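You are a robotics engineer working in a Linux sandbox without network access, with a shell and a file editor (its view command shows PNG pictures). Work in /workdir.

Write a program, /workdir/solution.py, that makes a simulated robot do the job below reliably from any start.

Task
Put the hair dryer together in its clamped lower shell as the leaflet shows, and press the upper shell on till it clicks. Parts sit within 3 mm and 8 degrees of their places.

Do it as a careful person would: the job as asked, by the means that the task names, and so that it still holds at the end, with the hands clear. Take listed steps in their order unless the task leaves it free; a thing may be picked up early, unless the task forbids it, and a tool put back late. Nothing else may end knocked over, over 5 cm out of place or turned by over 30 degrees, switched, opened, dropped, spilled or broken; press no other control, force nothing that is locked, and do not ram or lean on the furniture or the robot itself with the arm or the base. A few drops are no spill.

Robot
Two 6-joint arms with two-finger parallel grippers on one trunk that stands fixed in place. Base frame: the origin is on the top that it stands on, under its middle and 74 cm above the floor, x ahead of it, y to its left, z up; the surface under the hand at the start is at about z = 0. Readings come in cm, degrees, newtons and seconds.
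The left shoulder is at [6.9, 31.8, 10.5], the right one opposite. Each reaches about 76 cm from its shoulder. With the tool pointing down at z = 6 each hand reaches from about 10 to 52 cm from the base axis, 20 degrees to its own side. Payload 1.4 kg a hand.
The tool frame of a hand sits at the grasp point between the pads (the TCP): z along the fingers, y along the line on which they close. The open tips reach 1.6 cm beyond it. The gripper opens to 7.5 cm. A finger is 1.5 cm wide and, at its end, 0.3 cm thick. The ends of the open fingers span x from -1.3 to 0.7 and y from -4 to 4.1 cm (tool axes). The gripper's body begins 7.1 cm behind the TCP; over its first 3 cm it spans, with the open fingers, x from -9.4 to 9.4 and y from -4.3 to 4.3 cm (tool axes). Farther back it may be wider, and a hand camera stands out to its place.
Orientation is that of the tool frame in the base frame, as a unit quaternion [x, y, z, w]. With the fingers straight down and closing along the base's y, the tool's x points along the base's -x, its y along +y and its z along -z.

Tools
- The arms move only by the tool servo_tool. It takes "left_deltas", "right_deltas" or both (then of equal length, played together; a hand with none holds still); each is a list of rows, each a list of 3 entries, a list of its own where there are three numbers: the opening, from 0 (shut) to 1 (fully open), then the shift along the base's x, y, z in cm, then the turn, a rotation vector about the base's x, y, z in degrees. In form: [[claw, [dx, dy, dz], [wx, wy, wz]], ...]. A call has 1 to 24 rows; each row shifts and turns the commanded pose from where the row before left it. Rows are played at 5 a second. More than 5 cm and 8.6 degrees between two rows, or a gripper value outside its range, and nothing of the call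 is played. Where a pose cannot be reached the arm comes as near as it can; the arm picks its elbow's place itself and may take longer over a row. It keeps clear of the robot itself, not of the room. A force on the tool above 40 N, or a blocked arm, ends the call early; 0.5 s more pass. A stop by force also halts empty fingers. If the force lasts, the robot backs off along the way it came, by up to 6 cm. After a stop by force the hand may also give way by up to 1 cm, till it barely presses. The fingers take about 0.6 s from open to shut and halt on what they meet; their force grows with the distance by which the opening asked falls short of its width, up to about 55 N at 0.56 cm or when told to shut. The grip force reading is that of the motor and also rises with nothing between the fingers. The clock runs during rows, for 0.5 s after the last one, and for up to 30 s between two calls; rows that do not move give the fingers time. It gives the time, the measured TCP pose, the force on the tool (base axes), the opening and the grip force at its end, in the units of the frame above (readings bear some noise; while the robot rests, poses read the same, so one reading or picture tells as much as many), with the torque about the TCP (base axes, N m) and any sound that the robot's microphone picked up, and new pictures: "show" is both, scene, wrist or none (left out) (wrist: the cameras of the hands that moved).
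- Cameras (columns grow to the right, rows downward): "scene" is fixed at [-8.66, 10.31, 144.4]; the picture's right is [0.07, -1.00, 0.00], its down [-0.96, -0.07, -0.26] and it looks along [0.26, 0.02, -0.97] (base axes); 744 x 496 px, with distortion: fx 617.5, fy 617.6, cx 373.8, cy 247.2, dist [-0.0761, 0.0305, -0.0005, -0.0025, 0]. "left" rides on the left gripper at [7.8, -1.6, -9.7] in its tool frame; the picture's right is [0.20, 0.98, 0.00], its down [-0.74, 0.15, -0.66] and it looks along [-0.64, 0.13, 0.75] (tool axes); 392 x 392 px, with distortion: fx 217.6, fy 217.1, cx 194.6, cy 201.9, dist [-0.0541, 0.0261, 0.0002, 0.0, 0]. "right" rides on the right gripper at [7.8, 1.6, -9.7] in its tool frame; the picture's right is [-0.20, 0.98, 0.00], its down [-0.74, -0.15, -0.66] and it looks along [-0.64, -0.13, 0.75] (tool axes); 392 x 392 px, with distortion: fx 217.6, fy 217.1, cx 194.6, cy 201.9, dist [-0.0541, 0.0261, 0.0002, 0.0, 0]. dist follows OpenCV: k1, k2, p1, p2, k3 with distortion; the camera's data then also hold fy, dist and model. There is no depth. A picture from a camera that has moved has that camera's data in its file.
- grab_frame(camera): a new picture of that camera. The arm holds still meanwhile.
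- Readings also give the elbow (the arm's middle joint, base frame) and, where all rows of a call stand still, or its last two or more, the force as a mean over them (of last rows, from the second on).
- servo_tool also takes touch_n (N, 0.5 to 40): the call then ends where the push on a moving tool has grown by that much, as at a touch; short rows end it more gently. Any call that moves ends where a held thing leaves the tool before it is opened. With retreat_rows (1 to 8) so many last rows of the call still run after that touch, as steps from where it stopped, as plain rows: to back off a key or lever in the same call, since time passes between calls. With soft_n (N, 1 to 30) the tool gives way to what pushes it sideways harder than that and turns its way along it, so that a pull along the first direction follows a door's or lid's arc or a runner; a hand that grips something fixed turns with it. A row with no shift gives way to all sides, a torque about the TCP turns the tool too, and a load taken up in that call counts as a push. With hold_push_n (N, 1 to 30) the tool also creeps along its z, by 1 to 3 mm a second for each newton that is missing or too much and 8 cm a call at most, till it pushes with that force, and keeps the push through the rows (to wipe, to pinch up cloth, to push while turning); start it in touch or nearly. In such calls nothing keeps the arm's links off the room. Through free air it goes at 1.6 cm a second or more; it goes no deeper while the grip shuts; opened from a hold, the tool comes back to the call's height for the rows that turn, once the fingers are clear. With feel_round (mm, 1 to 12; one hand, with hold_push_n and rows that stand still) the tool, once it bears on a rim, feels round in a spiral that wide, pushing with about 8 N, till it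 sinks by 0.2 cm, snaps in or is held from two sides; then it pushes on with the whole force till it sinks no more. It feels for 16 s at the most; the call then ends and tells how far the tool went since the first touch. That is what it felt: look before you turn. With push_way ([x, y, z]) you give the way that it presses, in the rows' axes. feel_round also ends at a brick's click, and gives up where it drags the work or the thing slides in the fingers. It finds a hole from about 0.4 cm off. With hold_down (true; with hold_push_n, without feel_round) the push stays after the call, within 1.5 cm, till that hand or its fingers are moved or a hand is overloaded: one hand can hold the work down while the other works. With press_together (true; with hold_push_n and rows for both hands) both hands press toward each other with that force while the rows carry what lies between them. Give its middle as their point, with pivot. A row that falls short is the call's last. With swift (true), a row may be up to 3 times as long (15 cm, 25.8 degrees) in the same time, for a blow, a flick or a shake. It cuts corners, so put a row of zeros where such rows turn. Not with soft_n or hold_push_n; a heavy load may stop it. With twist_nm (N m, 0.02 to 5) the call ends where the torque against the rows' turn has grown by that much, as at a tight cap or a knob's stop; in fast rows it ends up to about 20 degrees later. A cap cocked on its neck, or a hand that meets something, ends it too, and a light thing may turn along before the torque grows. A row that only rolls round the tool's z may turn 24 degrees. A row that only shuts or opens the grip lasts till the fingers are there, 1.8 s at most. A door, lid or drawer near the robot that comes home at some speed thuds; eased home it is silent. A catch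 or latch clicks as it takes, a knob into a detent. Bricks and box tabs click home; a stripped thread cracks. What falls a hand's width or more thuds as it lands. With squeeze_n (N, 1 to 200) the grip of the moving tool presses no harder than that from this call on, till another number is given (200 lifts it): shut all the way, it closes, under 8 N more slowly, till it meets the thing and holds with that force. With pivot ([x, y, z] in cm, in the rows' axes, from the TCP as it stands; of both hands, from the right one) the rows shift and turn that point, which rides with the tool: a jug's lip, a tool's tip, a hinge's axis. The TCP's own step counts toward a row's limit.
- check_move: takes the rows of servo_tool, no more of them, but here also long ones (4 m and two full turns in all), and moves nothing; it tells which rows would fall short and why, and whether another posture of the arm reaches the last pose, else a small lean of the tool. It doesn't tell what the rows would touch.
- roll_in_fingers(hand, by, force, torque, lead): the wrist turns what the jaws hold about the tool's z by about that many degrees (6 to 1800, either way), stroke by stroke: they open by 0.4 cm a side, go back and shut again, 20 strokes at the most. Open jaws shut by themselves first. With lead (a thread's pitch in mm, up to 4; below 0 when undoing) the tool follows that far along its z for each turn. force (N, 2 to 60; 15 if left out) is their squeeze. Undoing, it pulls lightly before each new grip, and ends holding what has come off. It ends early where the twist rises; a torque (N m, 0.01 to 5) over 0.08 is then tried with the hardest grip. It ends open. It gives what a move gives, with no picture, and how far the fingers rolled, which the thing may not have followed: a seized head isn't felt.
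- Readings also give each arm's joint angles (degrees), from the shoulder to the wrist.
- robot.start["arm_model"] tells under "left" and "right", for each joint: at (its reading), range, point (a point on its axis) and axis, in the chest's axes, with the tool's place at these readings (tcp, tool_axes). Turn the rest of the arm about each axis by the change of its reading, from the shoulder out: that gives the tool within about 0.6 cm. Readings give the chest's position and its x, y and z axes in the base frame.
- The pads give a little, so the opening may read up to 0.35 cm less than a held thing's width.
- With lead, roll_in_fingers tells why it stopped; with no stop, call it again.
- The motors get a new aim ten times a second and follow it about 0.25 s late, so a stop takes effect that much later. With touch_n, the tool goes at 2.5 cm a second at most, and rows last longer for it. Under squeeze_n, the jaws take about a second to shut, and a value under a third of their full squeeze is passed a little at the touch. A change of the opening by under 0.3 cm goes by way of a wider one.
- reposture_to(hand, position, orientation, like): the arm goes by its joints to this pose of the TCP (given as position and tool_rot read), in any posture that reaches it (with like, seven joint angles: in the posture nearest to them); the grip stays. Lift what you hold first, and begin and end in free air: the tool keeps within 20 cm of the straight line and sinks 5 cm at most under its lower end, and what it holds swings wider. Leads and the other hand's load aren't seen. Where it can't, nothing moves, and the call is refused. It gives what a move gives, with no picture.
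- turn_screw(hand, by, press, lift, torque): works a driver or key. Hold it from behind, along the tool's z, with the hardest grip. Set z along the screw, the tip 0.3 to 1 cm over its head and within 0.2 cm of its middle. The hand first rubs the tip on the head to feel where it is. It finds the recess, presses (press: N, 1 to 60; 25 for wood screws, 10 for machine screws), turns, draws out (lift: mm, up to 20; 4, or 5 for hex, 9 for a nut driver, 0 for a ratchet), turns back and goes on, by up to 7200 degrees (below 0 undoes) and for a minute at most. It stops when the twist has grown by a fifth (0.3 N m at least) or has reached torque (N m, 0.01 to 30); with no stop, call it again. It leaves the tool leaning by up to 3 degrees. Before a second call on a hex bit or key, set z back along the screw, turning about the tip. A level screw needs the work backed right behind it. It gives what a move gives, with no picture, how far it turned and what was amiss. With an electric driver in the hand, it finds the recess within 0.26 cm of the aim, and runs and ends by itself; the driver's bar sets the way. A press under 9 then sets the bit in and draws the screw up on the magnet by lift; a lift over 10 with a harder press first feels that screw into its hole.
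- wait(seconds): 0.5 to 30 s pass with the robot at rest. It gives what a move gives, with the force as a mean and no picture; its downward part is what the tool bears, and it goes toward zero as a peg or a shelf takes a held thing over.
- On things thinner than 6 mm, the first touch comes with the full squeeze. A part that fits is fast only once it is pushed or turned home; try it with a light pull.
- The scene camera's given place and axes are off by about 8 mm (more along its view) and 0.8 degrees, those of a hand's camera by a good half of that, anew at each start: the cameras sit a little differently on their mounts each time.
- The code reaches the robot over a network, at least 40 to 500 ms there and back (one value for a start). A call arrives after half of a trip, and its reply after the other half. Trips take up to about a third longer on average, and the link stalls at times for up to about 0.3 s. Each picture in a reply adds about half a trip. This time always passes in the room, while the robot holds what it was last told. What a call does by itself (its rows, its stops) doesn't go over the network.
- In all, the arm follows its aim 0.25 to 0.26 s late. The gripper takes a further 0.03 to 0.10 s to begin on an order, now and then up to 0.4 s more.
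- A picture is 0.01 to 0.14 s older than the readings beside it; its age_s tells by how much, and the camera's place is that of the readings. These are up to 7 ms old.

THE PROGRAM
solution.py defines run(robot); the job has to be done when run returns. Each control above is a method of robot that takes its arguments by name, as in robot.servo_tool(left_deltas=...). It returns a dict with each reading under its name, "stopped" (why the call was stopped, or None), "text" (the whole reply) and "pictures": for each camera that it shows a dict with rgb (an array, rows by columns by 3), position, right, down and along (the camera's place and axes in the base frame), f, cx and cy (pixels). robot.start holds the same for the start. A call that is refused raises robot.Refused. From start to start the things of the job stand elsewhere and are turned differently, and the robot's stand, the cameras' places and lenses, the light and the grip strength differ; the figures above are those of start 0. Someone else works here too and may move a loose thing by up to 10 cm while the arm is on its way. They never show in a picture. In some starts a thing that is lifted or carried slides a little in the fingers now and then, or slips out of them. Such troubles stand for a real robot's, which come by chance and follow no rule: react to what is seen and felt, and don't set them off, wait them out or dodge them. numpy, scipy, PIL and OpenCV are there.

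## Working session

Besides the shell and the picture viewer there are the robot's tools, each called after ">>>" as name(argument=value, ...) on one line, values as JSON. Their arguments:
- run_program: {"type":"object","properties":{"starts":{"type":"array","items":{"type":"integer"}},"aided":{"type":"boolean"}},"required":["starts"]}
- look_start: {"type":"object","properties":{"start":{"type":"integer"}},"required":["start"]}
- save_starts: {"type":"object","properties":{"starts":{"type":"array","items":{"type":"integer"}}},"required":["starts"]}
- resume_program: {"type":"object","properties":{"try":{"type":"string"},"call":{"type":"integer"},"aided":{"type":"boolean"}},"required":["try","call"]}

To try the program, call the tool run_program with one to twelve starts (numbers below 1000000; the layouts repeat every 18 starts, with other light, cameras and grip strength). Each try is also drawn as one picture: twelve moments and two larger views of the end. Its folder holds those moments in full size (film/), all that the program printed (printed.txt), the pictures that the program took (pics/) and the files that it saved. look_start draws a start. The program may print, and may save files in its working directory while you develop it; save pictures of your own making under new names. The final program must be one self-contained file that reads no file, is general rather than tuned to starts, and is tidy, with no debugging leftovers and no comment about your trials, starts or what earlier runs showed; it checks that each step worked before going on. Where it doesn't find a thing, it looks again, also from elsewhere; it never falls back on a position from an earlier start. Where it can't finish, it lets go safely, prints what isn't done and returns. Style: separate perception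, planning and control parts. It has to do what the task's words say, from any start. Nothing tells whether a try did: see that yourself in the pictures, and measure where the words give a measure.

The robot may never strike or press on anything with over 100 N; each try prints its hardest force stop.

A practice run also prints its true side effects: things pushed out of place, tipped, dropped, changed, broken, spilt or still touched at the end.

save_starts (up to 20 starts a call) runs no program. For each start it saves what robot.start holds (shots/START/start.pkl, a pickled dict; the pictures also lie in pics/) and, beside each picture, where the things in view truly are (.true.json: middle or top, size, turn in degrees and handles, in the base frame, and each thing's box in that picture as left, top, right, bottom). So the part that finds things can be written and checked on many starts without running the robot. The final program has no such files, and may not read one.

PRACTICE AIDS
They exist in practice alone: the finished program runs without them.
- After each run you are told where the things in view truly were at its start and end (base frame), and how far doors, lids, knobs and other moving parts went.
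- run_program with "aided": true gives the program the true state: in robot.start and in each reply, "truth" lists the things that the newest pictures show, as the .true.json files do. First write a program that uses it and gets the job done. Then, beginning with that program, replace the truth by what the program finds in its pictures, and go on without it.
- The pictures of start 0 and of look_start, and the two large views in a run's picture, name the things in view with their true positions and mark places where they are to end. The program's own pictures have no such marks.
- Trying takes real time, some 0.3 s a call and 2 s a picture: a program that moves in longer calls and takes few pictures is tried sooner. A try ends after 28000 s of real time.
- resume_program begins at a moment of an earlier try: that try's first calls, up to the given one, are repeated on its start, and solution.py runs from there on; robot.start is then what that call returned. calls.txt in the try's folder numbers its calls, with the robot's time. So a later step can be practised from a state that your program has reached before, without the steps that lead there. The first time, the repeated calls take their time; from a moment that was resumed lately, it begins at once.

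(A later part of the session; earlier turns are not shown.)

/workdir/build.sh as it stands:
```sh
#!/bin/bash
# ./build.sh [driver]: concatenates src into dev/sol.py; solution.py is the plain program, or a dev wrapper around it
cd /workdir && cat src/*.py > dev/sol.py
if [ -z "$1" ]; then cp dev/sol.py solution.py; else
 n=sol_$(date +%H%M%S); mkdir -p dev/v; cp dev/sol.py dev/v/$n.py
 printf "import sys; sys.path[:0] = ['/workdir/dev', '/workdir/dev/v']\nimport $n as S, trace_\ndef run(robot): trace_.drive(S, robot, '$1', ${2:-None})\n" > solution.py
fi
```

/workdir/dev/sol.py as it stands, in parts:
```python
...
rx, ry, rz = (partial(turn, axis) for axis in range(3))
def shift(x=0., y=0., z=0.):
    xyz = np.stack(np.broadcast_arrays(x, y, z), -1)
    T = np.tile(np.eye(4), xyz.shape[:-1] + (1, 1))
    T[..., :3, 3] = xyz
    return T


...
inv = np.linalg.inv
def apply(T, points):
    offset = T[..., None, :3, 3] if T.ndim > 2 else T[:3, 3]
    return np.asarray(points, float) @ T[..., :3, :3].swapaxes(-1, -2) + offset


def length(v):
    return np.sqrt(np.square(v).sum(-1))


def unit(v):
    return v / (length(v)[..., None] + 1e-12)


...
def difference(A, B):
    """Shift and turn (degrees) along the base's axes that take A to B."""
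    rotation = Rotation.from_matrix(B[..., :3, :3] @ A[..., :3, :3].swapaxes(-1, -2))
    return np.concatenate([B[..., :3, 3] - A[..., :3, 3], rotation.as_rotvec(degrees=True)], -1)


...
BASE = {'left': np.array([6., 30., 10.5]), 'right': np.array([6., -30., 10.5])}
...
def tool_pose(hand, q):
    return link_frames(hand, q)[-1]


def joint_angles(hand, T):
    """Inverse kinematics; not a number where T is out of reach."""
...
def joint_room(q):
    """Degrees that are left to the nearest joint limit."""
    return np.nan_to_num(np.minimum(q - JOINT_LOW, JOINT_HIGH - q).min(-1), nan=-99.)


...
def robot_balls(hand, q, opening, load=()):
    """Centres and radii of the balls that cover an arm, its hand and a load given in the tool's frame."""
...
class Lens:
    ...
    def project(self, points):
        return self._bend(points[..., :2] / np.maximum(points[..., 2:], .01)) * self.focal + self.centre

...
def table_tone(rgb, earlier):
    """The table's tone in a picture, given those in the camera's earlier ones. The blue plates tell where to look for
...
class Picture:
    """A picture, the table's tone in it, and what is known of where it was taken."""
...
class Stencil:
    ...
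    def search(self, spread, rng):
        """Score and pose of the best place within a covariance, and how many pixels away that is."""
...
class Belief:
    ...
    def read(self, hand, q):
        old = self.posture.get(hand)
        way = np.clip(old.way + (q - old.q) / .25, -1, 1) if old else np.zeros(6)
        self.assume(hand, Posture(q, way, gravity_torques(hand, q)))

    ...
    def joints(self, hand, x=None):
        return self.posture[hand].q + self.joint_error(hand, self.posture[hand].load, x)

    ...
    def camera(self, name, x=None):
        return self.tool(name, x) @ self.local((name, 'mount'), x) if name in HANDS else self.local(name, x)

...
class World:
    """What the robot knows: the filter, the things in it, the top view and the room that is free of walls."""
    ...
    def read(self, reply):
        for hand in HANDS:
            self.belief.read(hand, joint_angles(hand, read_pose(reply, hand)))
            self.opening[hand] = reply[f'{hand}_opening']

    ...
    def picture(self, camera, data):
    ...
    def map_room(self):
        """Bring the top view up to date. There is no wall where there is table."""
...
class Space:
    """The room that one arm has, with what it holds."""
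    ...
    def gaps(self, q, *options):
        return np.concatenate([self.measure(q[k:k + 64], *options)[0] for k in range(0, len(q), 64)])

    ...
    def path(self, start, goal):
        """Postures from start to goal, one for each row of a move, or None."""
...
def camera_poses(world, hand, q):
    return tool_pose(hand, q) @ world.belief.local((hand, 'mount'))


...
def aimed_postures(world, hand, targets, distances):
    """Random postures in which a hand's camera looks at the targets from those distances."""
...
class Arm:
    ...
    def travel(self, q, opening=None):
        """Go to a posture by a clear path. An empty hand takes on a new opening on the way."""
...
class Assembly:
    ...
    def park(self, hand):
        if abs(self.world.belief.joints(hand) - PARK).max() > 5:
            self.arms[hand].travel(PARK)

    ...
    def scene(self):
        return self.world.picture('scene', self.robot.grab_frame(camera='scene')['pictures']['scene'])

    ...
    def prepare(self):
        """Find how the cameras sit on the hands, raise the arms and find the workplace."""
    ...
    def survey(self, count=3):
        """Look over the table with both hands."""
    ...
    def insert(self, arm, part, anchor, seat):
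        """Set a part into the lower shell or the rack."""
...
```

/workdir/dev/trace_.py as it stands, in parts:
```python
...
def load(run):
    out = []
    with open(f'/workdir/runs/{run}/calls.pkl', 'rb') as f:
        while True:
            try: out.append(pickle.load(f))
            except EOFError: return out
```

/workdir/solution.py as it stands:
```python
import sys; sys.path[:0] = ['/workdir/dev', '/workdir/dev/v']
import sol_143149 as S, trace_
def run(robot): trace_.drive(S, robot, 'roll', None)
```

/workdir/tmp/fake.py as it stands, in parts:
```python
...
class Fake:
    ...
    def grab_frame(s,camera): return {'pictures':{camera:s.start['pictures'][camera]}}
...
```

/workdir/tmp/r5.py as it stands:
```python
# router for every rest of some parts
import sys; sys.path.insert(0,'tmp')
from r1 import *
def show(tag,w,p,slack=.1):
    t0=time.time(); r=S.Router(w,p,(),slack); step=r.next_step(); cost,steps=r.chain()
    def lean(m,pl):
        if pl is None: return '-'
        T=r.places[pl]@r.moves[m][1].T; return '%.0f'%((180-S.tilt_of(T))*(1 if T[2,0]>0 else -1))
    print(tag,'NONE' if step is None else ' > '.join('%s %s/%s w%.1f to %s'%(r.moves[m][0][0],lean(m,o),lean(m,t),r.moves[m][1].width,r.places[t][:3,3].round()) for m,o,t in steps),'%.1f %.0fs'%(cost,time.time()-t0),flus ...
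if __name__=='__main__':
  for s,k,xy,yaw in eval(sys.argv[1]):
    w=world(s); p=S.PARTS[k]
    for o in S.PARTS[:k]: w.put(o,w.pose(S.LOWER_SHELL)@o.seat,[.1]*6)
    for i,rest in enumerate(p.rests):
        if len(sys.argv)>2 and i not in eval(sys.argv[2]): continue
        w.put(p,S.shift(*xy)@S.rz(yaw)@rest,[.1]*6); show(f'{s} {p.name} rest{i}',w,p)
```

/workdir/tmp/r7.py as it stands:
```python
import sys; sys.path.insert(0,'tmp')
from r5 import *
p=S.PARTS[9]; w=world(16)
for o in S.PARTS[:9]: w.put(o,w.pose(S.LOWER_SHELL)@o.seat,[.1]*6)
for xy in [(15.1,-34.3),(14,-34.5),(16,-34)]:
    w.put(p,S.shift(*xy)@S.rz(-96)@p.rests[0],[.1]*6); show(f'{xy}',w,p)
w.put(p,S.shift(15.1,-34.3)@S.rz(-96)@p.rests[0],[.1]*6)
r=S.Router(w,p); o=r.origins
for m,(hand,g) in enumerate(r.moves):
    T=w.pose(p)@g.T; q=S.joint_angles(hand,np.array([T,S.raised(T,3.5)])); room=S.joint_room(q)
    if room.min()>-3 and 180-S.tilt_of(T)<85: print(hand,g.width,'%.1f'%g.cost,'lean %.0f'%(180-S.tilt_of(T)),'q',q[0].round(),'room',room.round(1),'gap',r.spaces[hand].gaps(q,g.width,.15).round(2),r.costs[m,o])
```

```bash
cd /workdir; cat > tmp/b1.py <<'E'
import sys; sys.path.insert(0,'dev')
import sol as S, trace_, numpy as np, cv2, glob, pickle
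out=[]
for run in ['024_start42','024_start52','023_start52','024_start46','024_start48']:
    C=trace_.load(run); w=S.World(C[0][2])
    for n,(name,kw,r) in enumerate(C):
        if 'left_position' in r: w.read(r)
        for cam,p in r.get('pictures',{}).items():
            if cam=='scene': continue
            T=w.belief.camera(cam)
            for hand in S.HANDS:
                P=S.apply(S.inv(T),S.BASE[hand]-[0,0,3])
                if P[2]>0 and abs(P[0]/P[2])<.55 and -.65<P[1]/P[2]<-.0 and S.length(P)<48: out.append((S.length(P),run,n,cam,hand,T,w.belief.joints(hand).copy(),p))
    del C
print(len(out)); out.sort(key=lambda o:o[0]); ims=[]
for d,run,n,cam,hand,T,q,p in out[::max(1,len(out)//6)][:6]:
    pic=S.Picture(cam,p,S.table_tone(p['rgb'],[])); im=cv2.resize(np.clip((p['rgb']/255.)**.6*255,0,255).astype(np.uint8),None,fx=1.3,fy=1.3,interpolation=cv2.INTER_CUBIC)
    c,r=S.robot_balls(hand,q,7.5)
    for k in range(4):
        P=S.apply(S.inv(T),c[k]); a=S.unit(P); u=S.unit(np.cross(a,[0,1,0])); v=np.cross(a,u); t=np.linspace(0,6.283,50)[:,None]; s=r[k]/S.length(P)
        ring=a*np.sqrt(1-s*s)+s*(u*np.cos(t)+v*np.sin(t))
        if ring[:,2].min()>.3: cv2.polylines(im,[(pic.lens.project(ring)*1.3).astype(np.int32)],1,[(255,0,0),(0,255,0),(0,0,255),(255,255,0)][k],1)
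    cv2.putText(im,f'{run} {n} {cam}>{hand} {q[:2].round()}',(2,500),0,.45,(255,255,0)); ims.append(im)
cv2.imwrite('tmp/a.png',np.vstack([np.hstack(ims[:3]),np.hstack(ims[3:6])])[...,::-1])
E
rm -f tmp/a.png; python tmp/b1.py
```

```text
3Traceback (most recent call last):
  File "/workdir/tmp/b1.py", line 24, in <module>
    cv2.imwrite('tmp/a.png',np.vstack([np.hstack(ims[:3]),np.hstack(ims[3:6])])[...,::-1])
                                                          ~~~~~~~~~^^^^^^^^^^
    return _nx.concatenate(arrs, 1, dtype=dtype, casting=casting)
           ~~~~~~~~~~~~~~~^^^^^^^^^^^^^^^^^^^^^^^^^^^^^^^^^^^^^^^
ValueError: need at least one array to concatenate
```

View /workdir/tmp/a.png

```text
The path /workdir/tmp/a.png does not exist. Please provide a valid path.
```

```bash
cd /workdir; cat >> dev/drivers.py <<'E'
def base(S, tap, arg):
    job=S.Assembly(tap); job.prepare(); w=job.world; job.park('right'); out=[]
    best=None
    q=S.aimed_postures(w,'left',S.BASE['right']-[0,0,3],w.rng.uniform(25,40,60000)); q=q[S.joint_room(q)>6]
    sp=S.Space(w,'left',other=S.PARK); q=q[:3000]; q=q[sp.gaps(q)>4]; eyes=S.camera_poses(w,'left',q)[:,:3,3]; print(len(q))
    k=np.argmin(eyes[:,2]+.3*S.length(eyes-S.BASE['right'])); print(eyes[k])
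    job.arms['left'].travel(q[k],7.5)
    for swing in (0,-45,-85,35):
        try: job.arms['right'].travel(S.PARK+[swing,10,-30,0,0,0])
        except S.Setback as e: print(e); continue
        p=tap.grab_frame(camera='left')['pictures']['left']; out.append((w.belief.camera('left'),w.belief.joints('right').copy(),p))
    pickle.dump(out,open('base.pkl','wb'))
    job.park('left'); job.park('right')
    arm=job.arms['right']
    for x in (16,15,14,13,12):
        for side,tilt in ((0,0),(180,0),(0,10),(0,-10),(180,10),(180,-10),(0,40),(0,-40),(180,40),(180,-40)):
            T=S.shift(x,-34.3,1.18)@S.rz(-96)@S.rz(side)@S.ry(tilt)@S.shift(0,0,.45+S.TIP)@S.DOWN; q=S.joint_angles('right',T)
            if S.joint_room(q)<3: continue
            path=S.tool_pose('right',np.linspace(w.belief.joints('right'),S.joint_angles('right',S.shift(z=4)@T),6)); poses=np.array([arm.command,*path[1:],T])
            rows=[[.4,s[:3].tolist(),s[3:].tolist()] for s in S.difference(poses[:-1],poses[1:])]
            try: txt=tap.check_move(right_deltas=rows)['text']
            except Exception as e: txt='EXC '+str(e)
            print(x,side,tilt,q.round(),'gap %.2f'%S.Space(w,'right',but=S.PARTS,other=S.PARK).gaps(q[None],2.16,.15)[0],txt[:230].replace('\n',' '))
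E
./build.sh base
```

```text
(no output)
```

>>> run_program(starts=[52], aided=true)

```text
start 52: the program ran to its end; ended at 96 s after 74 calls; force stops 0; side effects: none; picture: runs/025_start52/film.png
truly, at the start (base frame, cm): nozzle grille middle [26.5, 34.0, 3.0], turned -90.0 degrees; lint filter middle [27.5, 39.0, 4.1], turned -90.0 degrees; intake grille middle [27.5, 44.0, 4.1], turned -90.0 degrees; heater coil middle [23.5, 23.8, 3.2], turned -132.0 degrees; fan motor middle [16.5, 48.6, 3.6], turned 1.0 degrees; cool-air button middle [18.9, -27.6, 1.6], turned 151.0 degrees; speed switch middle [23.1, -38.3, 1.6], turned 140.0 degrees; capacitor middle [40.8, 4.7, 1.1], turned -28.0 degrees; cord sleeve middle [15.1, -34.3, 1.2], turned 174.0 degrees; upper dryer shell middle [35.1, -20.5, 2.2], turned -90.0 degrees; leaflet middle [56.8, 11.8, 13.3], turned -87.0 degrees
truly, at the end (base frame, cm): nozzle grille middle [26.5, 34.0, 3.0], turned -90.0 degrees; lint filter middle [27.5, 39.0, 4.1], turned -90.0 degrees; intake grille middle [27.5, 44.0, 4.1], turned -90.0 degrees; heater coil middle [23.5, 23.8, 3.2], turned -132.0 degrees; fan motor middle [16.5, 48.6, 3.6], turned 1.0 degrees; cool-air button middle [18.9, -27.6, 1.6], turned 151.0 degrees; heat switch middle [22.7, 3.0, 1.6], turned -21.0 degrees; speed switch middle [23.1, -38.3, 1.6], turned 140.0 degrees; capacitor middle [40.8, 4.7, 1.1], turned -28.0 degrees; cord sleeve middle [15.1, -34.3, 1.2], turned 174.0 degrees; upper dryer shell middle [35.1, -20.5, 2.2], turned -90.0 degrees; leaflet middle [56.8, 11.8, 13.3], turned -87.0 degrees
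180 -10 [-24. -46.  62. -13.   9. 109.] gap -2.58 right hand would fall short: row 5, 6 (row 5: the arm would meet the robot's body; short by 3.7 cm and 10.0 degrees; no clear posture reaches the last pose from here)
13 0 40 [-75.  11.  48. -21.  14. -17.] gap -8.58 right hand would fall short: row 5, 6 (row 5: the arm would meet the robot's body; short by 0.8 cm and 4.0 degrees; no clear posture reaches the last pose from here)
13 180 40 [ 52.  -3.  63. -24. -20.  26.] gap -2.26 right hand would fall short: row 5, 6 (row 5: the arm would meet the robot's body; short by 4.5 cm and 20.0 degrees; no clear posture reaches the last pose from here; it does with the tool turned by [-19.0, 18.0, -14.0] degrees ab
12 0 0 [-57. -39.  61. -22.  -0. -39.] gap -2.19 right hand would fall short: row 5, 6 (row 5: the arm would meet the robot's body; short by 3.7 cm and 13.0 degrees; no clear posture reaches the last pose from here)
12 180 0 [  1. -52.  65. -13.  -0.  83.] gap -3.75 right hand would fall short: row 5, 6 (row 5: the arm would meet the robot's body; short by 4.9 cm and 15.0 degrees; no clear posture reaches the last pose from here)
12 0 10 [-66. -27.  59. -23.   5. -29.] gap -1.14 right hand would fall short: row 5, 6 (row 5: the arm would meet the robot's body; short by 2.7 cm and 10.0 degrees; no clear posture reaches the last pose from here)
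12 0 -10 [-42. -49.  63. -20.  -8. -53.] gap -3.34 right hand would fall short: row 5, 6 (row 5: the arm would meet the robot's body; short by 4.5 cm and 14.0 degrees; no clear posture reaches the last pose from here)
12 180 10 [ 25. -46.  66. -15.  -9.  58.] gap -3.46 right hand would fall short: row 5, 6 (row 5: the arm would meet the robot's body; short by 5.4 cm and 19.0 degrees; no clear posture reaches the last pose from here)
12 180 -10 [-28. -49.  63. -10.   9. 112.] gap -3.28 right hand would fall short: row 5, 6 (row 5: the arm would meet the robot's body; short by 4.6 cm and 13.0 degrees; no clear posture reaches the last pose from here)
12 0 40 [-77.  11.  48. -21.  12. -14.] gap -8.70 right hand would fall short: row 5, 6 (row 5: the arm would meet the robot's body; short by 1.9 cm and 9.0 degrees; no clear posture reaches the last pose from here)
12 180 40 [ 55.  -4.  64. -24. -18.  23.] gap -3.08 right hand would fall short: row 5, 6 (row 5: the arm would meet the robot's body; short by 5.6 cm and 23.0 degrees; no clear posture reaches the last pose from here)
calls 74 cpu 25 s robot time None MB 222
```

```bash
cd /workdir; head -36 runs/025_start52/printed.txt | sed "s/right hand would fall short: //; s/the arm would meet the robot's body/BODY/; s/no clear posture reaches the last pose from here/nocp/" | cut -c1-200; cat > tmp/b2.py <<'E'
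import sys; sys.path.insert(0,'dev')
import sol as S, numpy as np, cv2, pickle
ims=[]
for T,q,p in pickle.load(open('runs/025_start52/base.pkl','rb')):
    pic=S.Picture('left',p,S.table_tone(p['rgb'],[])); Z=3; im=cv2.resize(np.clip((p['rgb']/255.)**.5*255,0,255).astype(np.uint8),None,fx=Z,fy=Z,interpolation=cv2.INTER_CUBIC)
    c,r=S.robot_balls('right',q,7.5)
    for k in range(4):
        P=S.apply(S.inv(T),c[k]); a=S.unit(P); u=S.unit(np.cross(a,[0,1,0])); v=np.cross(a,u); t=np.linspace(0,6.283,50)[:,None]; s=r[k]/S.length(P)
        ring=a*np.sqrt(1-s*s)+s*(u*np.cos(t)+v*np.sin(t))
        if ring[:,2].min()>.3: cv2.polylines(im,[((pic.lens.project(ring)+.5)*Z).astype(np.int32)],1,[(255,0,0),(0,255,0),(0,0,255),(255,255,0)][k],1)
    u,v=(pic.lens.project(S.apply(S.inv(T),S.BASE['right']-[0,0,2]))*Z).astype(int); ims.append(cv2.getRectSubPix(im,(520,520),(float(u),float(v))))
print(T[:3,3]); cv2.imwrite('tmp/a.png',np.vstack([np.hstack(ims[:2]),np.hstack((ims+ims)[2:4])])[...,::-1])
E
rm -f tmp/a.png; python tmp/b2.py
```

```text
480
[ 28.49 -14.28   7.13]
16 0 0 [-42. -31.  58. -27.  -0. -54.] gap 0.56 row 5, 6 (row 5: BODY; short by 0.5 cm and 2.0 degrees; nocp; it does with the tool turned by [2.0, 15.0, 0.0] degrees about t
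16 180 0 [  0. -39.  61. -23.  -0.  84.] gap -0.14 row 5, 6 (row 5: BODY; short by 1.0 cm and 3.0 degrees; nocp; it does with the tool turned by [2.0, 15.0, 0.0] degrees about t
16 0 10 [-52. -21.  56. -27.   7. -43.] gap -0.42 row 6 (row 6: BODY; short by 2.8 cm and 0.0 degrees; another posture of the arm reaches the last pose)
16 0 -10 [-29. -38.  60. -26.  -9. -67.] gap -0.05 row 5, 6 (row 5: BODY; short by 1.1 cm and 4.0 degrees; nocp; it does with the tool turned by [1.0, 15.0, -3.0] degrees about 
16 180 10 [ 17. -34.  62. -24.  -9.  67.] gap 0.02 row 5, 6 (row 5: BODY; short by 0.7 cm and 2.0 degrees; nocp; it does with the tool turned by [-10.0, 11.0, -2.0] degrees abou
16 180 -10 [-18. -38.  60. -20.  10. 102.] gap -0.01 row 5, 6 (row 5: BODY; short by 0.8 cm and 2.0 degrees; nocp; it does with the tool turned by [1.0, 15.0, 3.0] degrees about t
16 0 40 [-67.  12.  46. -22.  18. -23.] gap -8.13 every row is in reach
16 180 40 [ 43.   1.  59. -27. -25.  33.] gap 0.45 row 5, 6 (row 5: BODY; short by 1.0 cm and 5.0 degrees; another posture of the arm reaches the last pose)
15 0 0 [-45. -33.  59. -26.  -0. -51.] gap -0.24 row 5, 6 (row 5: BODY; short by 1.5 cm and 5.0 degrees; nocp; it does with the tool turned by [3.0, 30.0, 0.0] degrees about t
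15 180 0 [  0. -42.  62. -20.  -0.  84.] gap -1.09 row 5, 6 (row 5: BODY; short by 2.1 cm and 7.0 degrees; nocp; it does with the tool turned by [-19.0, 23.0, 0.0] degrees about
15 0 10 [-55. -23.  57. -26.   7. -40.] gap -0.60 row 5, 6 (row 5: BODY; short by 0.7 cm and 3.0 degrees; nocp; it does with the tool turned by [1.0, 15.0, 3.0] degrees about t
15 0 -10 [-31. -41.  61. -24.  -9. -64.] gap -0.95 row 5, 6 (row 5: BODY; short by 2.1 cm and 7.0 degrees; nocp; it does with the tool turned by [3.0, 29.0, -5.0] degrees about 
15 180 10 [ 18. -37.  63. -22.  -9.  65.] gap -0.85 row 5, 6 (row 5: BODY; short by 1.9 cm and 7.0 degrees; nocp; it does with the tool turned by [-19.0, 23.0, -4.0] degrees abou
15 180 -10 [-19. -40.  61. -18.  10. 104.] gap -0.91 row 5, 6 (row 5: BODY; short by 1.8 cm and 5.0 degrees; nocp; it does with the tool turned by [3.0, 29.0, 5.0] degrees about t
15 0 40 [-69.  12.  47. -22.  17. -21.] gap -8.29 every row is in reach
15 180 40 [ 46.  -1.  60. -26. -23.  31.] gap -0.48 row 5, 6 (row 5: BODY; short by 2.3 cm and 11.0 degrees; nocp; it does with the tool turned by [-10.0, 9.0, -7.0] degrees abou
14 0 0 [-49. -35.  60. -25.  -0. -47.] gap -0.98 row 5, 6 (row 5: BODY; short by 2.2 cm and 8.0 degrees; nocp; it does with the tool turned by [3.0, 30.0, 0.0] degrees about t
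14 180 0 [  1. -45.  63. -18.  -0.  83.] gap -2.03 row 5, 6 (row 5: BODY; short by 3.1 cm and 10.0 degrees; nocp; it does with the tool turned by [3.0, 30.0, 0.0] degrees about 
14 0 10 [-59. -24.  58. -25.   6. -37.] gap -0.79 row 5, 6 (row 5: BODY; short by 1.5 cm and 6.0 degrees; nocp; it does with the tool turned by [12.0, 9.0, 2.0] degrees about t
14 0 -10 [-34. -44.  62. -23.  -9. -61.] gap -1.82 row 5, 6 (row 5: BODY; short by 3.0 cm and 9.0 degrees; nocp; it does with the tool turned by [3.0, 29.0, -5.0] degrees about 
14 180 10 [ 20. -40.  64. -20.  -9.  63.] gap -1.73 row 5, 6 (row 5: BODY; short by 3.1 cm and 11.0 degrees; nocp; it does with the tool turned by [3.0, 29.0, -5.0] degrees about
14 180 -10 [-22. -43.  62. -16.  10. 106.] gap -1.78 row 5, 6 (row 5: BODY; short by 2.8 cm and 8.0 degrees; nocp)
14 0 40 [-72.  12.  47. -21.  15. -19.] gap -8.44 row 6 (row 6: BODY; short by 3.2 cm and 0.0 degrees; nocp; it does with the tool turned by [1.0, 11.0, 10.0] degrees about the
14 180 40 [ 49.  -2.  61. -25. -22.  28.] gap -1.38 row 5, 6 (row 5: BODY; short by 3.4 cm and 16.0 degrees; nocp; it does with the tool turned by [-19.0, 18.0, -14.0] degrees ab
13 0 0 [-53. -37.  61. -23.  -0. -43.] gap -1.64 row 5, 6 (row 5: BODY; short by 3.0 cm and 11.0 degrees; nocp)
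13 180 0 [  1. -48.  64. -15.  -0.  83.] gap -2.93 row 5, 6 (row 5: BODY; short by 3.9 cm and 12.0 degrees; nocp)
13 0 10 [-62. -26.  58. -24.   6. -33.] gap -0.97 row 5, 6 (row 5: BODY; short by 2.1 cm and 8.0 degrees; nocp)
13 0 -10 [-38. -47.  62. -21.  -8. -58.] gap -2.62 row 5, 6 (row 5: BODY; short by 3.7 cm and 12.0 degrees; nocp)
13 180 10 [ 23. -43.  65. -17.  -9.  61.] gap -2.63 row 5, 6 (row 5: BODY; short by 4.2 cm and 15.0 degrees; nocp)
13 180 -10 [-24. -46.  62. -13.   9. 109.] gap -2.58 row 5, 6 (row 5: BODY; short by 3.7 cm and 10.0 degrees; nocp)
13 0 40 [-75.  11.  48. -21.  14. -17.] gap -8.58 row 5, 6 (row 5: BODY; short by 0.8 cm and 4.0 degrees; nocp)
13 180 40 [ 52.  -3.  63. -24. -20.  26.] gap -2.26 row 5, 6 (row 5: BODY; short by 4.5 cm and 20.0 degrees; nocp; it does with the tool turned by [-19.0, 18.0, -14.0] degrees ab
12 0 0 [-57. -39.  61. -22.  -0. -39.] gap -2.19 row 5, 6 (row 5: BODY; short by 3.7 cm and 13.0 degrees; nocp)
12 180 0 [  1. -52.  65. -13.  -0.  83.] gap -3.75 row 5, 6 (row 5: BODY; short by 4.9 cm and 15.0 degrees; nocp)
[ 28.49971574 -13.9922171    7.31691755]
```

View /workdir/tmp/a.png

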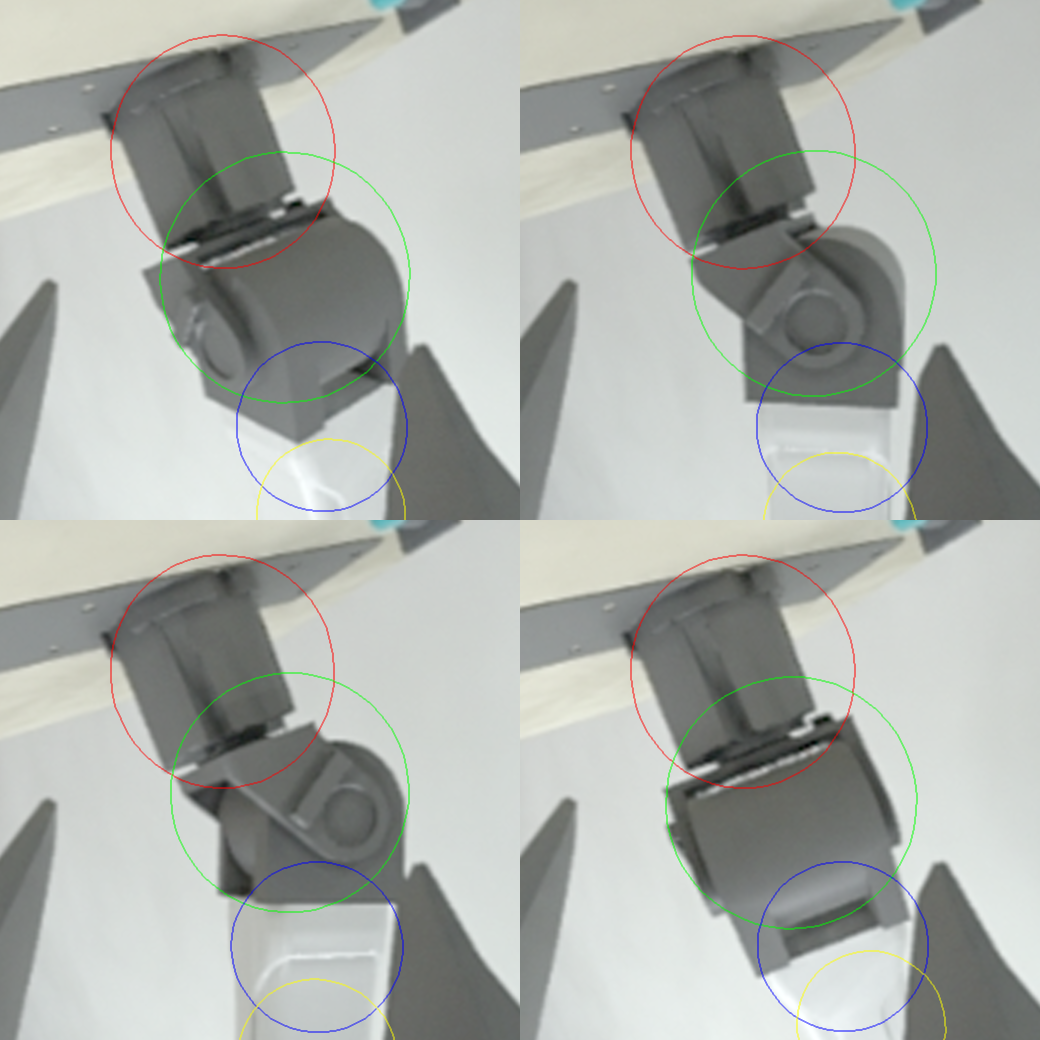

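```bash
cd /workdir; python tmp/r7.py | grep -E "right 4.6 1.7|left 4.6 1.7" | cut -c1-170 | head -40; rm -f tmp/a.png; python - <<'E'
import cv2,glob,numpy as np
ims=[cv2.imread(glob.glob(f'/workdir/shots/16/pics/*scene.png')[0]),cv2.imread(sorted(glob.glob('/workdir/runs/024_start52/pics/*scene.png'))[0])]
h=min(i.shape[0] for i in ims); cv2.imwrite('/workdir/tmp/a.png',np.hstack([cv2.resize(i,(int(i.shape[1]*h/i.shape[0]),h)) for i in ims]))
E
```

```text
right 4.6 1.7 lean 43 q [-89. -69.  72. -10.  43.  80.] room [7.8 2.6] gap [-4.01 -2.49] [inf]
right 4.6 1.7 lean 40 q [-74. -73.  71. -16.  36.  62.] room [13.6  9.6] gap [-3.91 -2.25] [2.47]
right 4.6 1.7 lean 30 q [-41. -68.  70. -26.  17.  32.] room [15.5 19.3] gap [-3.25 -2.26] [2.08]
right 4.6 1.7 lean 20 q [-28. -55.  66. -30.   7.  21.] room [18.7 21.3] gap [-3.57 -3.77] [1.87]
right 4.6 1.7 lean 10 q [-22. -40.  62. -32.   3.  16.] room [22.7 21.1] gap [-4.25 -4.39] [1.75]
right 4.6 1.7 lean 0 q [-18. -27.  58. -31.  -0.  12.] room [27.4 19.6] gap [-3.48 -3.82] [1.71]
right 4.6 1.7 lean 10 q [-16. -14.  53. -29.  -2.  10.] room [26.8 17.3] gap [-3.16 -2.63] [1.76]
right 4.6 1.7 lean 20 q [-15.  -2.  47. -26.  -3.   8.] room [23.7 14.4] gap [-2.4  -1.25] [1.9]
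right 4.6 1.7 lean 30 q [-14.   9.  42. -22.  -4.   7.] room [19.9 11. ] gap [-1.13 -0.57] [2.16]
right 4.6 1.7 lean 40 q [-13.  20.  37. -18.  -5.   5.] room [15.5  7.4] gap [ 0.38 -0.03] [2.6]
right 4.6 1.7 lean 43 q [-13.  23.  36. -16.  -5.   5.] room [14.2  6.2] gap [-0.17  0.17] [inf]
right 4.6 1.7 lean 47 q [-13.  28.  34. -14.  -5.   5.] room [12.3  4.7] gap [-0.97  0.46] [inf]
right 4.6 1.7 lean 50 q [-13.  31.  32. -13.  -5.   4.] room [10.9  3.5] gap [-1.56  0.7 ] [inf]
right 4.6 1.7 lean 60 q [-12.  41.  27.  -8.  -5.   3.] room [ 6.1 -0.4] gap [-3.5 -0. ] [inf]
```

View /workdir/tmp/a.png

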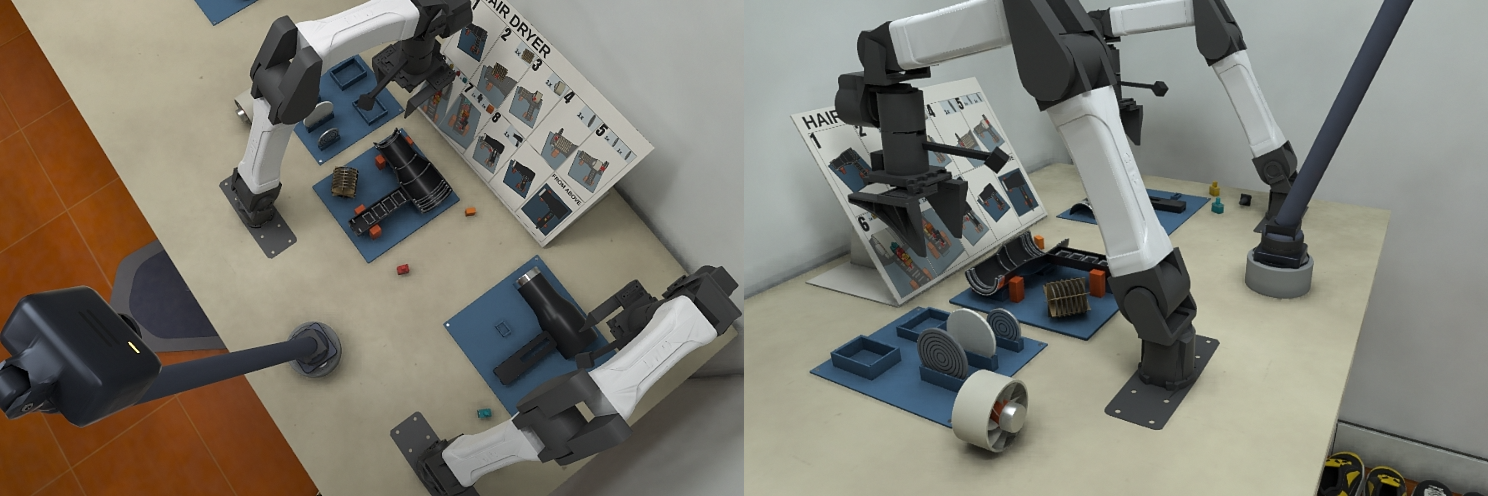

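```bash
cd /workdir; cat >> dev/drivers.py <<'E'
def selfmap(S, tap, arg):
    job=S.Assembly(tap); w=job.world; w.survey.append(w.picture('scene', tap.start['pictures']['scene'])); w.map_room()
    for h in S.HANDS: job.park(h)
    arm=job.arms['right']; rng=np.random.default_rng(0); out=[]
    while len(out)<450:
        r,az,z,yaw,pitch,side=rng.uniform([7,-20,1,-180,-55,-30],[16,20,8,180,55,30]); op=rng.choice([3,5.5])
        T=S.shift(6,-30)@S.rz(az)@S.shift(r,0,z)@S.rz(yaw)@S.ry(pitch)@S.rx(side)@S.shift(z=S.TIP)@S.DOWN; q=S.joint_angles('right',T)
        pre=S.shift(*S.apply(S.rz(az),[8,0,2]))@T; qp=S.joint_angles('right',pre)
        if S.joint_room(q)<3 or S.joint_room(qp)<3: continue
        c,rad=S.robot_balls('right',q,op); G=S.length(c[14:,None]-c[None,:9])-rad[14:,None]-rad[:9]
        if not -1.5<G.min()<2.5: continue
        path=S.tool_pose('right',np.linspace(w.belief.joints('right'),qp,5)); poses=np.array([arm.command,*path[1:],T])
        rows=[[float(op/7.5),s[:3].tolist(),s[3:].tolist()] for s in S.difference(poses[:-1],poses[1:])]
        try: txt=tap.check_move(right_deltas=rows)['text']
        except Exception as e: txt='EXC '+str(e)
        out.append((q,op,txt))
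    pickle.dump(out,open('selfmap.pkl','wb'))
E
./build.sh selfmap
```

```text
(no output)
```

>>> run_program(starts=[52], aided=true)

```text
start 52: the program ran to its end; ended at 41 s after 452 calls; force stops 0; side effects: none; picture: runs/026_start52/film.png
truly, at the start (base frame, cm): nozzle grille middle [26.5, 34.0, 3.0], turned -90.0 degrees; lint filter middle [27.5, 39.0, 4.1], turned -90.0 degrees; intake grille middle [27.5, 44.0, 4.1], turned -90.0 degrees; heater coil middle [23.5, 23.8, 3.2], turned -132.0 degrees; fan motor middle [16.5, 48.6, 3.6], turned 1.0 degrees; cool-air button middle [18.9, -27.6, 1.6], turned 151.0 degrees; speed switch middle [23.1, -38.3, 1.6], turned 140.0 degrees; capacitor middle [40.8, 4.7, 1.1], turned -28.0 degrees; cord sleeve middle [15.1, -34.3, 1.2], turned 174.0 degrees; upper dryer shell middle [35.1, -20.5, 2.2], turned -90.0 degrees; leaflet middle [56.8, 11.8, 13.3], turned -87.0 degrees
truly, at the end (base frame, cm): nozzle grille middle [26.5, 34.0, 3.0], turned -90.0 degrees; lint filter middle [27.5, 39.0, 4.1], turned -90.0 degrees; intake grille middle [27.5, 44.0, 4.1], turned -90.0 degrees; heater coil middle [23.5, 23.8, 3.2], turned -132.0 degrees; fan motor middle [16.5, 48.6, 3.6], turned 1.0 degrees; heat switch middle [22.7, 3.0, 1.6], turned -21.0 degrees; capacitor middle [40.8, 4.7, 1.1], turned -28.0 degrees; upper dryer shell middle [35.1, -20.5, 2.2], turned -90.0 degrees; leaflet middle [56.8, 11.8, 13.3], turned -87.0 degrees
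calls 452 cpu 2 s robot time None MB 193
```

```bash
cd /workdir; cat > tmp/b3.py <<'E'
import sys,re; sys.path.insert(0,'dev')
import sol as S, numpy as np, pickle
np.set_printoptions(precision=2,suppress=True,linewidth=170)
D=pickle.load(open('runs/026_start52/selfmap.pkl','rb')); rows=[]
for q,op,txt in D:
    m=re.search(r'short: row ([\d, ]+) \(row (\d+): (.*?); short by ([\d.]+)',txt)
    if 'EXC' in txt or m and m[2]!='5': continue
    c,rad=S.robot_balls('right',q,op); G=S.length(c[14:,None]-c[None,:9])-rad[14:,None]-rad[:9]
    n=len(S.PALM_BALLS); cam=G[n].min(); G2=np.delete(G,n,0); i,j=np.unravel_index(G2.argmin(),G2.shape)
    rows.append((cam,G2.min(),i,j,float(m[4]) if m else 0,G2[:,0].min(),G2[:,1].min(),G2[:,2:].min()))
R=np.array(rows); print(len(D),len(R)); pickle.dump(R,open('tmp/R.pkl','wb'))
for lo in np.arange(-1.5,4,.5):
    a=R[(R[:,1]>=lo)&(R[:,1]<lo+.5)&(R[:,0]>2)]; b=R[(R[:,0]>=lo)&(R[:,0]<lo+.5)&(R[:,1]>2.5)]
    print('%.1f'%lo,'hand: n %d refused %d short %.1f'%(len(a),(a[:,4]>0).sum(),a[:,4].mean() if len(a) else 0),'| camera: n %d refused %d short %.1f'%(len(b),(b[:,4]>0).sum(),b[:,4].mean() if len(b) else 0))
a=R[(R[:,1]>.5)&(R[:,4]>0)]; print(a[np.argsort(-a[:,1])][:14])
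E
python tmp/b3.py
```

```text
450 448
-1.5 hand: n 25 refused 25 short 4.5 | camera: n 8 refused 8 short 1.5
-1.0 hand: n 20 refused 20 short 4.1 | camera: n 9 refused 2 short 0.5
-0.5 hand: n 39 refused 38 short 2.9 | camera: n 7 refused 0 short 0.0
0.0 hand: n 37 refused 34 short 2.2 | camera: n 11 refused 1 short 0.0
0.5 hand: n 40 refused 37 short 1.7 | camera: n 13 refused 0 short 0.0
1.0 hand: n 28 refused 25 short 1.2 | camera: n 18 refused 0 short 0.0
1.5 hand: n 33 refused 18 short 0.6 | camera: n 16 refused 1 short 0.0
2.0 hand: n 26 refused 12 short 0.4 | camera: n 14 refused 1 short 0.1
2.5 hand: n 1 refused 1 short 2.0 | camera: n 0 refused 0 short 0.0
3.0 hand: n 6 refused 0 short 0.0 | camera: n 0 refused 0 short 0.0
3.5 hand: n 0 refused 0 short 0.0 | camera: n 0 refused 0 short 0.0
[[-1.12  4.05  3.    2.    0.5   7.56  5.79  4.05]
 [ 0.21  3.98  3.    2.    0.5   5.32  4.03  3.98]
 [-1.31  3.81  3.    2.    1.9   9.82  4.26  3.81]
 [-0.94  3.69  3.    1.    2.3   9.21  3.69  4.01]
 [-1.35  3.3   3.    2.    0.7   7.04  5.41  3.3 ]
 [-1.04  3.27 42.    1.    1.2   4.9   3.27  3.4 ]
 [-1.27  3.24  3.    1.    2.5   7.92  3.24  3.58]
 [-1.25  3.16  3.    2.    0.4   7.77  5.1   3.16]
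 [-1.26  2.93  3.    1.    3.    8.08  2.93  2.96]
 [ 2.13  2.86 28.    1.    2.    4.71  2.86  4.72]
 [ 1.91  2.67 12.    1.    0.4   5.81  2.67  4.84]
 [-0.61  2.67 36.    1.    2.1   2.96  2.67  3.44]
 [-1.43  2.54  3.    2.    1.7   5.01  3.06  2.54]
 [ 5.79  2.44 10.    1.    0.5   3.75  2.44  4.76]]
```

```bash
cd /workdir; cat > tmp/b4.py <<'E'
import sys,re; sys.path.insert(0,'dev')
import sol as S, numpy as np, pickle
from scipy.optimize import minimize
np.set_printoptions(precision=2,suppress=True,linewidth=170)
D=pickle.load(open('runs/026_start52/selfmap.pkl','rb')); Gs=[]; y=[]
for q,op,txt in D:
    m=re.search(r'short: row ([\d, ]+) \(row (\d+): (.*?); short by ([\d.]+)',txt)
    if 'EXC' in txt or m and m[2]!='5': continue
    c,rad=S.robot_balls('right',q,op); Gs.append(S.length(c[14:,None]-c[None,:9])-rad[14:,None]-rad[:9]); y.append(float(m[4]) if m else 0)
Gs=np.array(Gs); y=np.array(y); n=len(S.PALM_BALLS)
cls=np.r_[0,0,1,1,[2]*9,3,[4]*8,[5]*16,[6]*(Gs.shape[1]-38)].astype(int); tgt=np.array([0,1]+[2]*7)
def gap(p): return (Gs-p[:7][cls][:,None]-np.r_[p[7],0,p[8]][tgt]).min((1,2))
def loss(p): g=gap(p); return np.logaddexp(0,np.where(y>0,g,-g)/.25).sum()+.3*np.square(p-[2,2,2,0,2,2,2,0,0]).sum()
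p=minimize(loss,[2,2,2,-.7,2,2,2,0,0],method='Powell').x; g=gap(p); print('wrist,bracket,palm,camera,root,mid,tips,column,upper',p,'errors',((g>0)&(y>0)).sum(),((g<0)&(y==0)).sum())
for p in ([2,2,2,-.6,2,2,2,0,0],[1.8,1.8,1.8,-.6,1.8,1.8,1.8,0,0],[2,2,2,0,2,2,2,0,0],[2,2,2,0,2,2,2,-1,-1]):
    g=gap(np.array(p)); print(p,'errors',((g>0)&(y>0)).sum(),np.sort(y[(g>0)&(y>0)])[::-1][:8],((g<0)&(y==0)).sum())
E
python tmp/b4.py
```

```text
wrist,bracket,palm,camera,root,mid,tips,column,upper [ 0.48 -0.39  0.32 -0.13  1.29  2.36  1.04  0.42 -0.81] errors 22 26
[2, 2, 2, -0.6, 2, 2, 2, 0, 0] errors 17 [3.7 2.1 2.  1.4 1.1 1.  0.8 0.8] 51
[1.8, 1.8, 1.8, -0.6, 1.8, 1.8, 1.8, 0, 0] errors 25 [3.7 3.3 2.1 2.  1.4 1.4 1.1 1.1] 32
[2, 2, 2, 0, 2, 2, 2, 0, 0] errors 16 [2.1 2.  1.4 1.1 1.  0.8 0.8 0.7] 66
[2, 2, 2, 0, 2, 2, 2, -1, -1] errors 18 [3.3 2.1 2.1 2.  1.4 1.1 1.  0.8] 42
```

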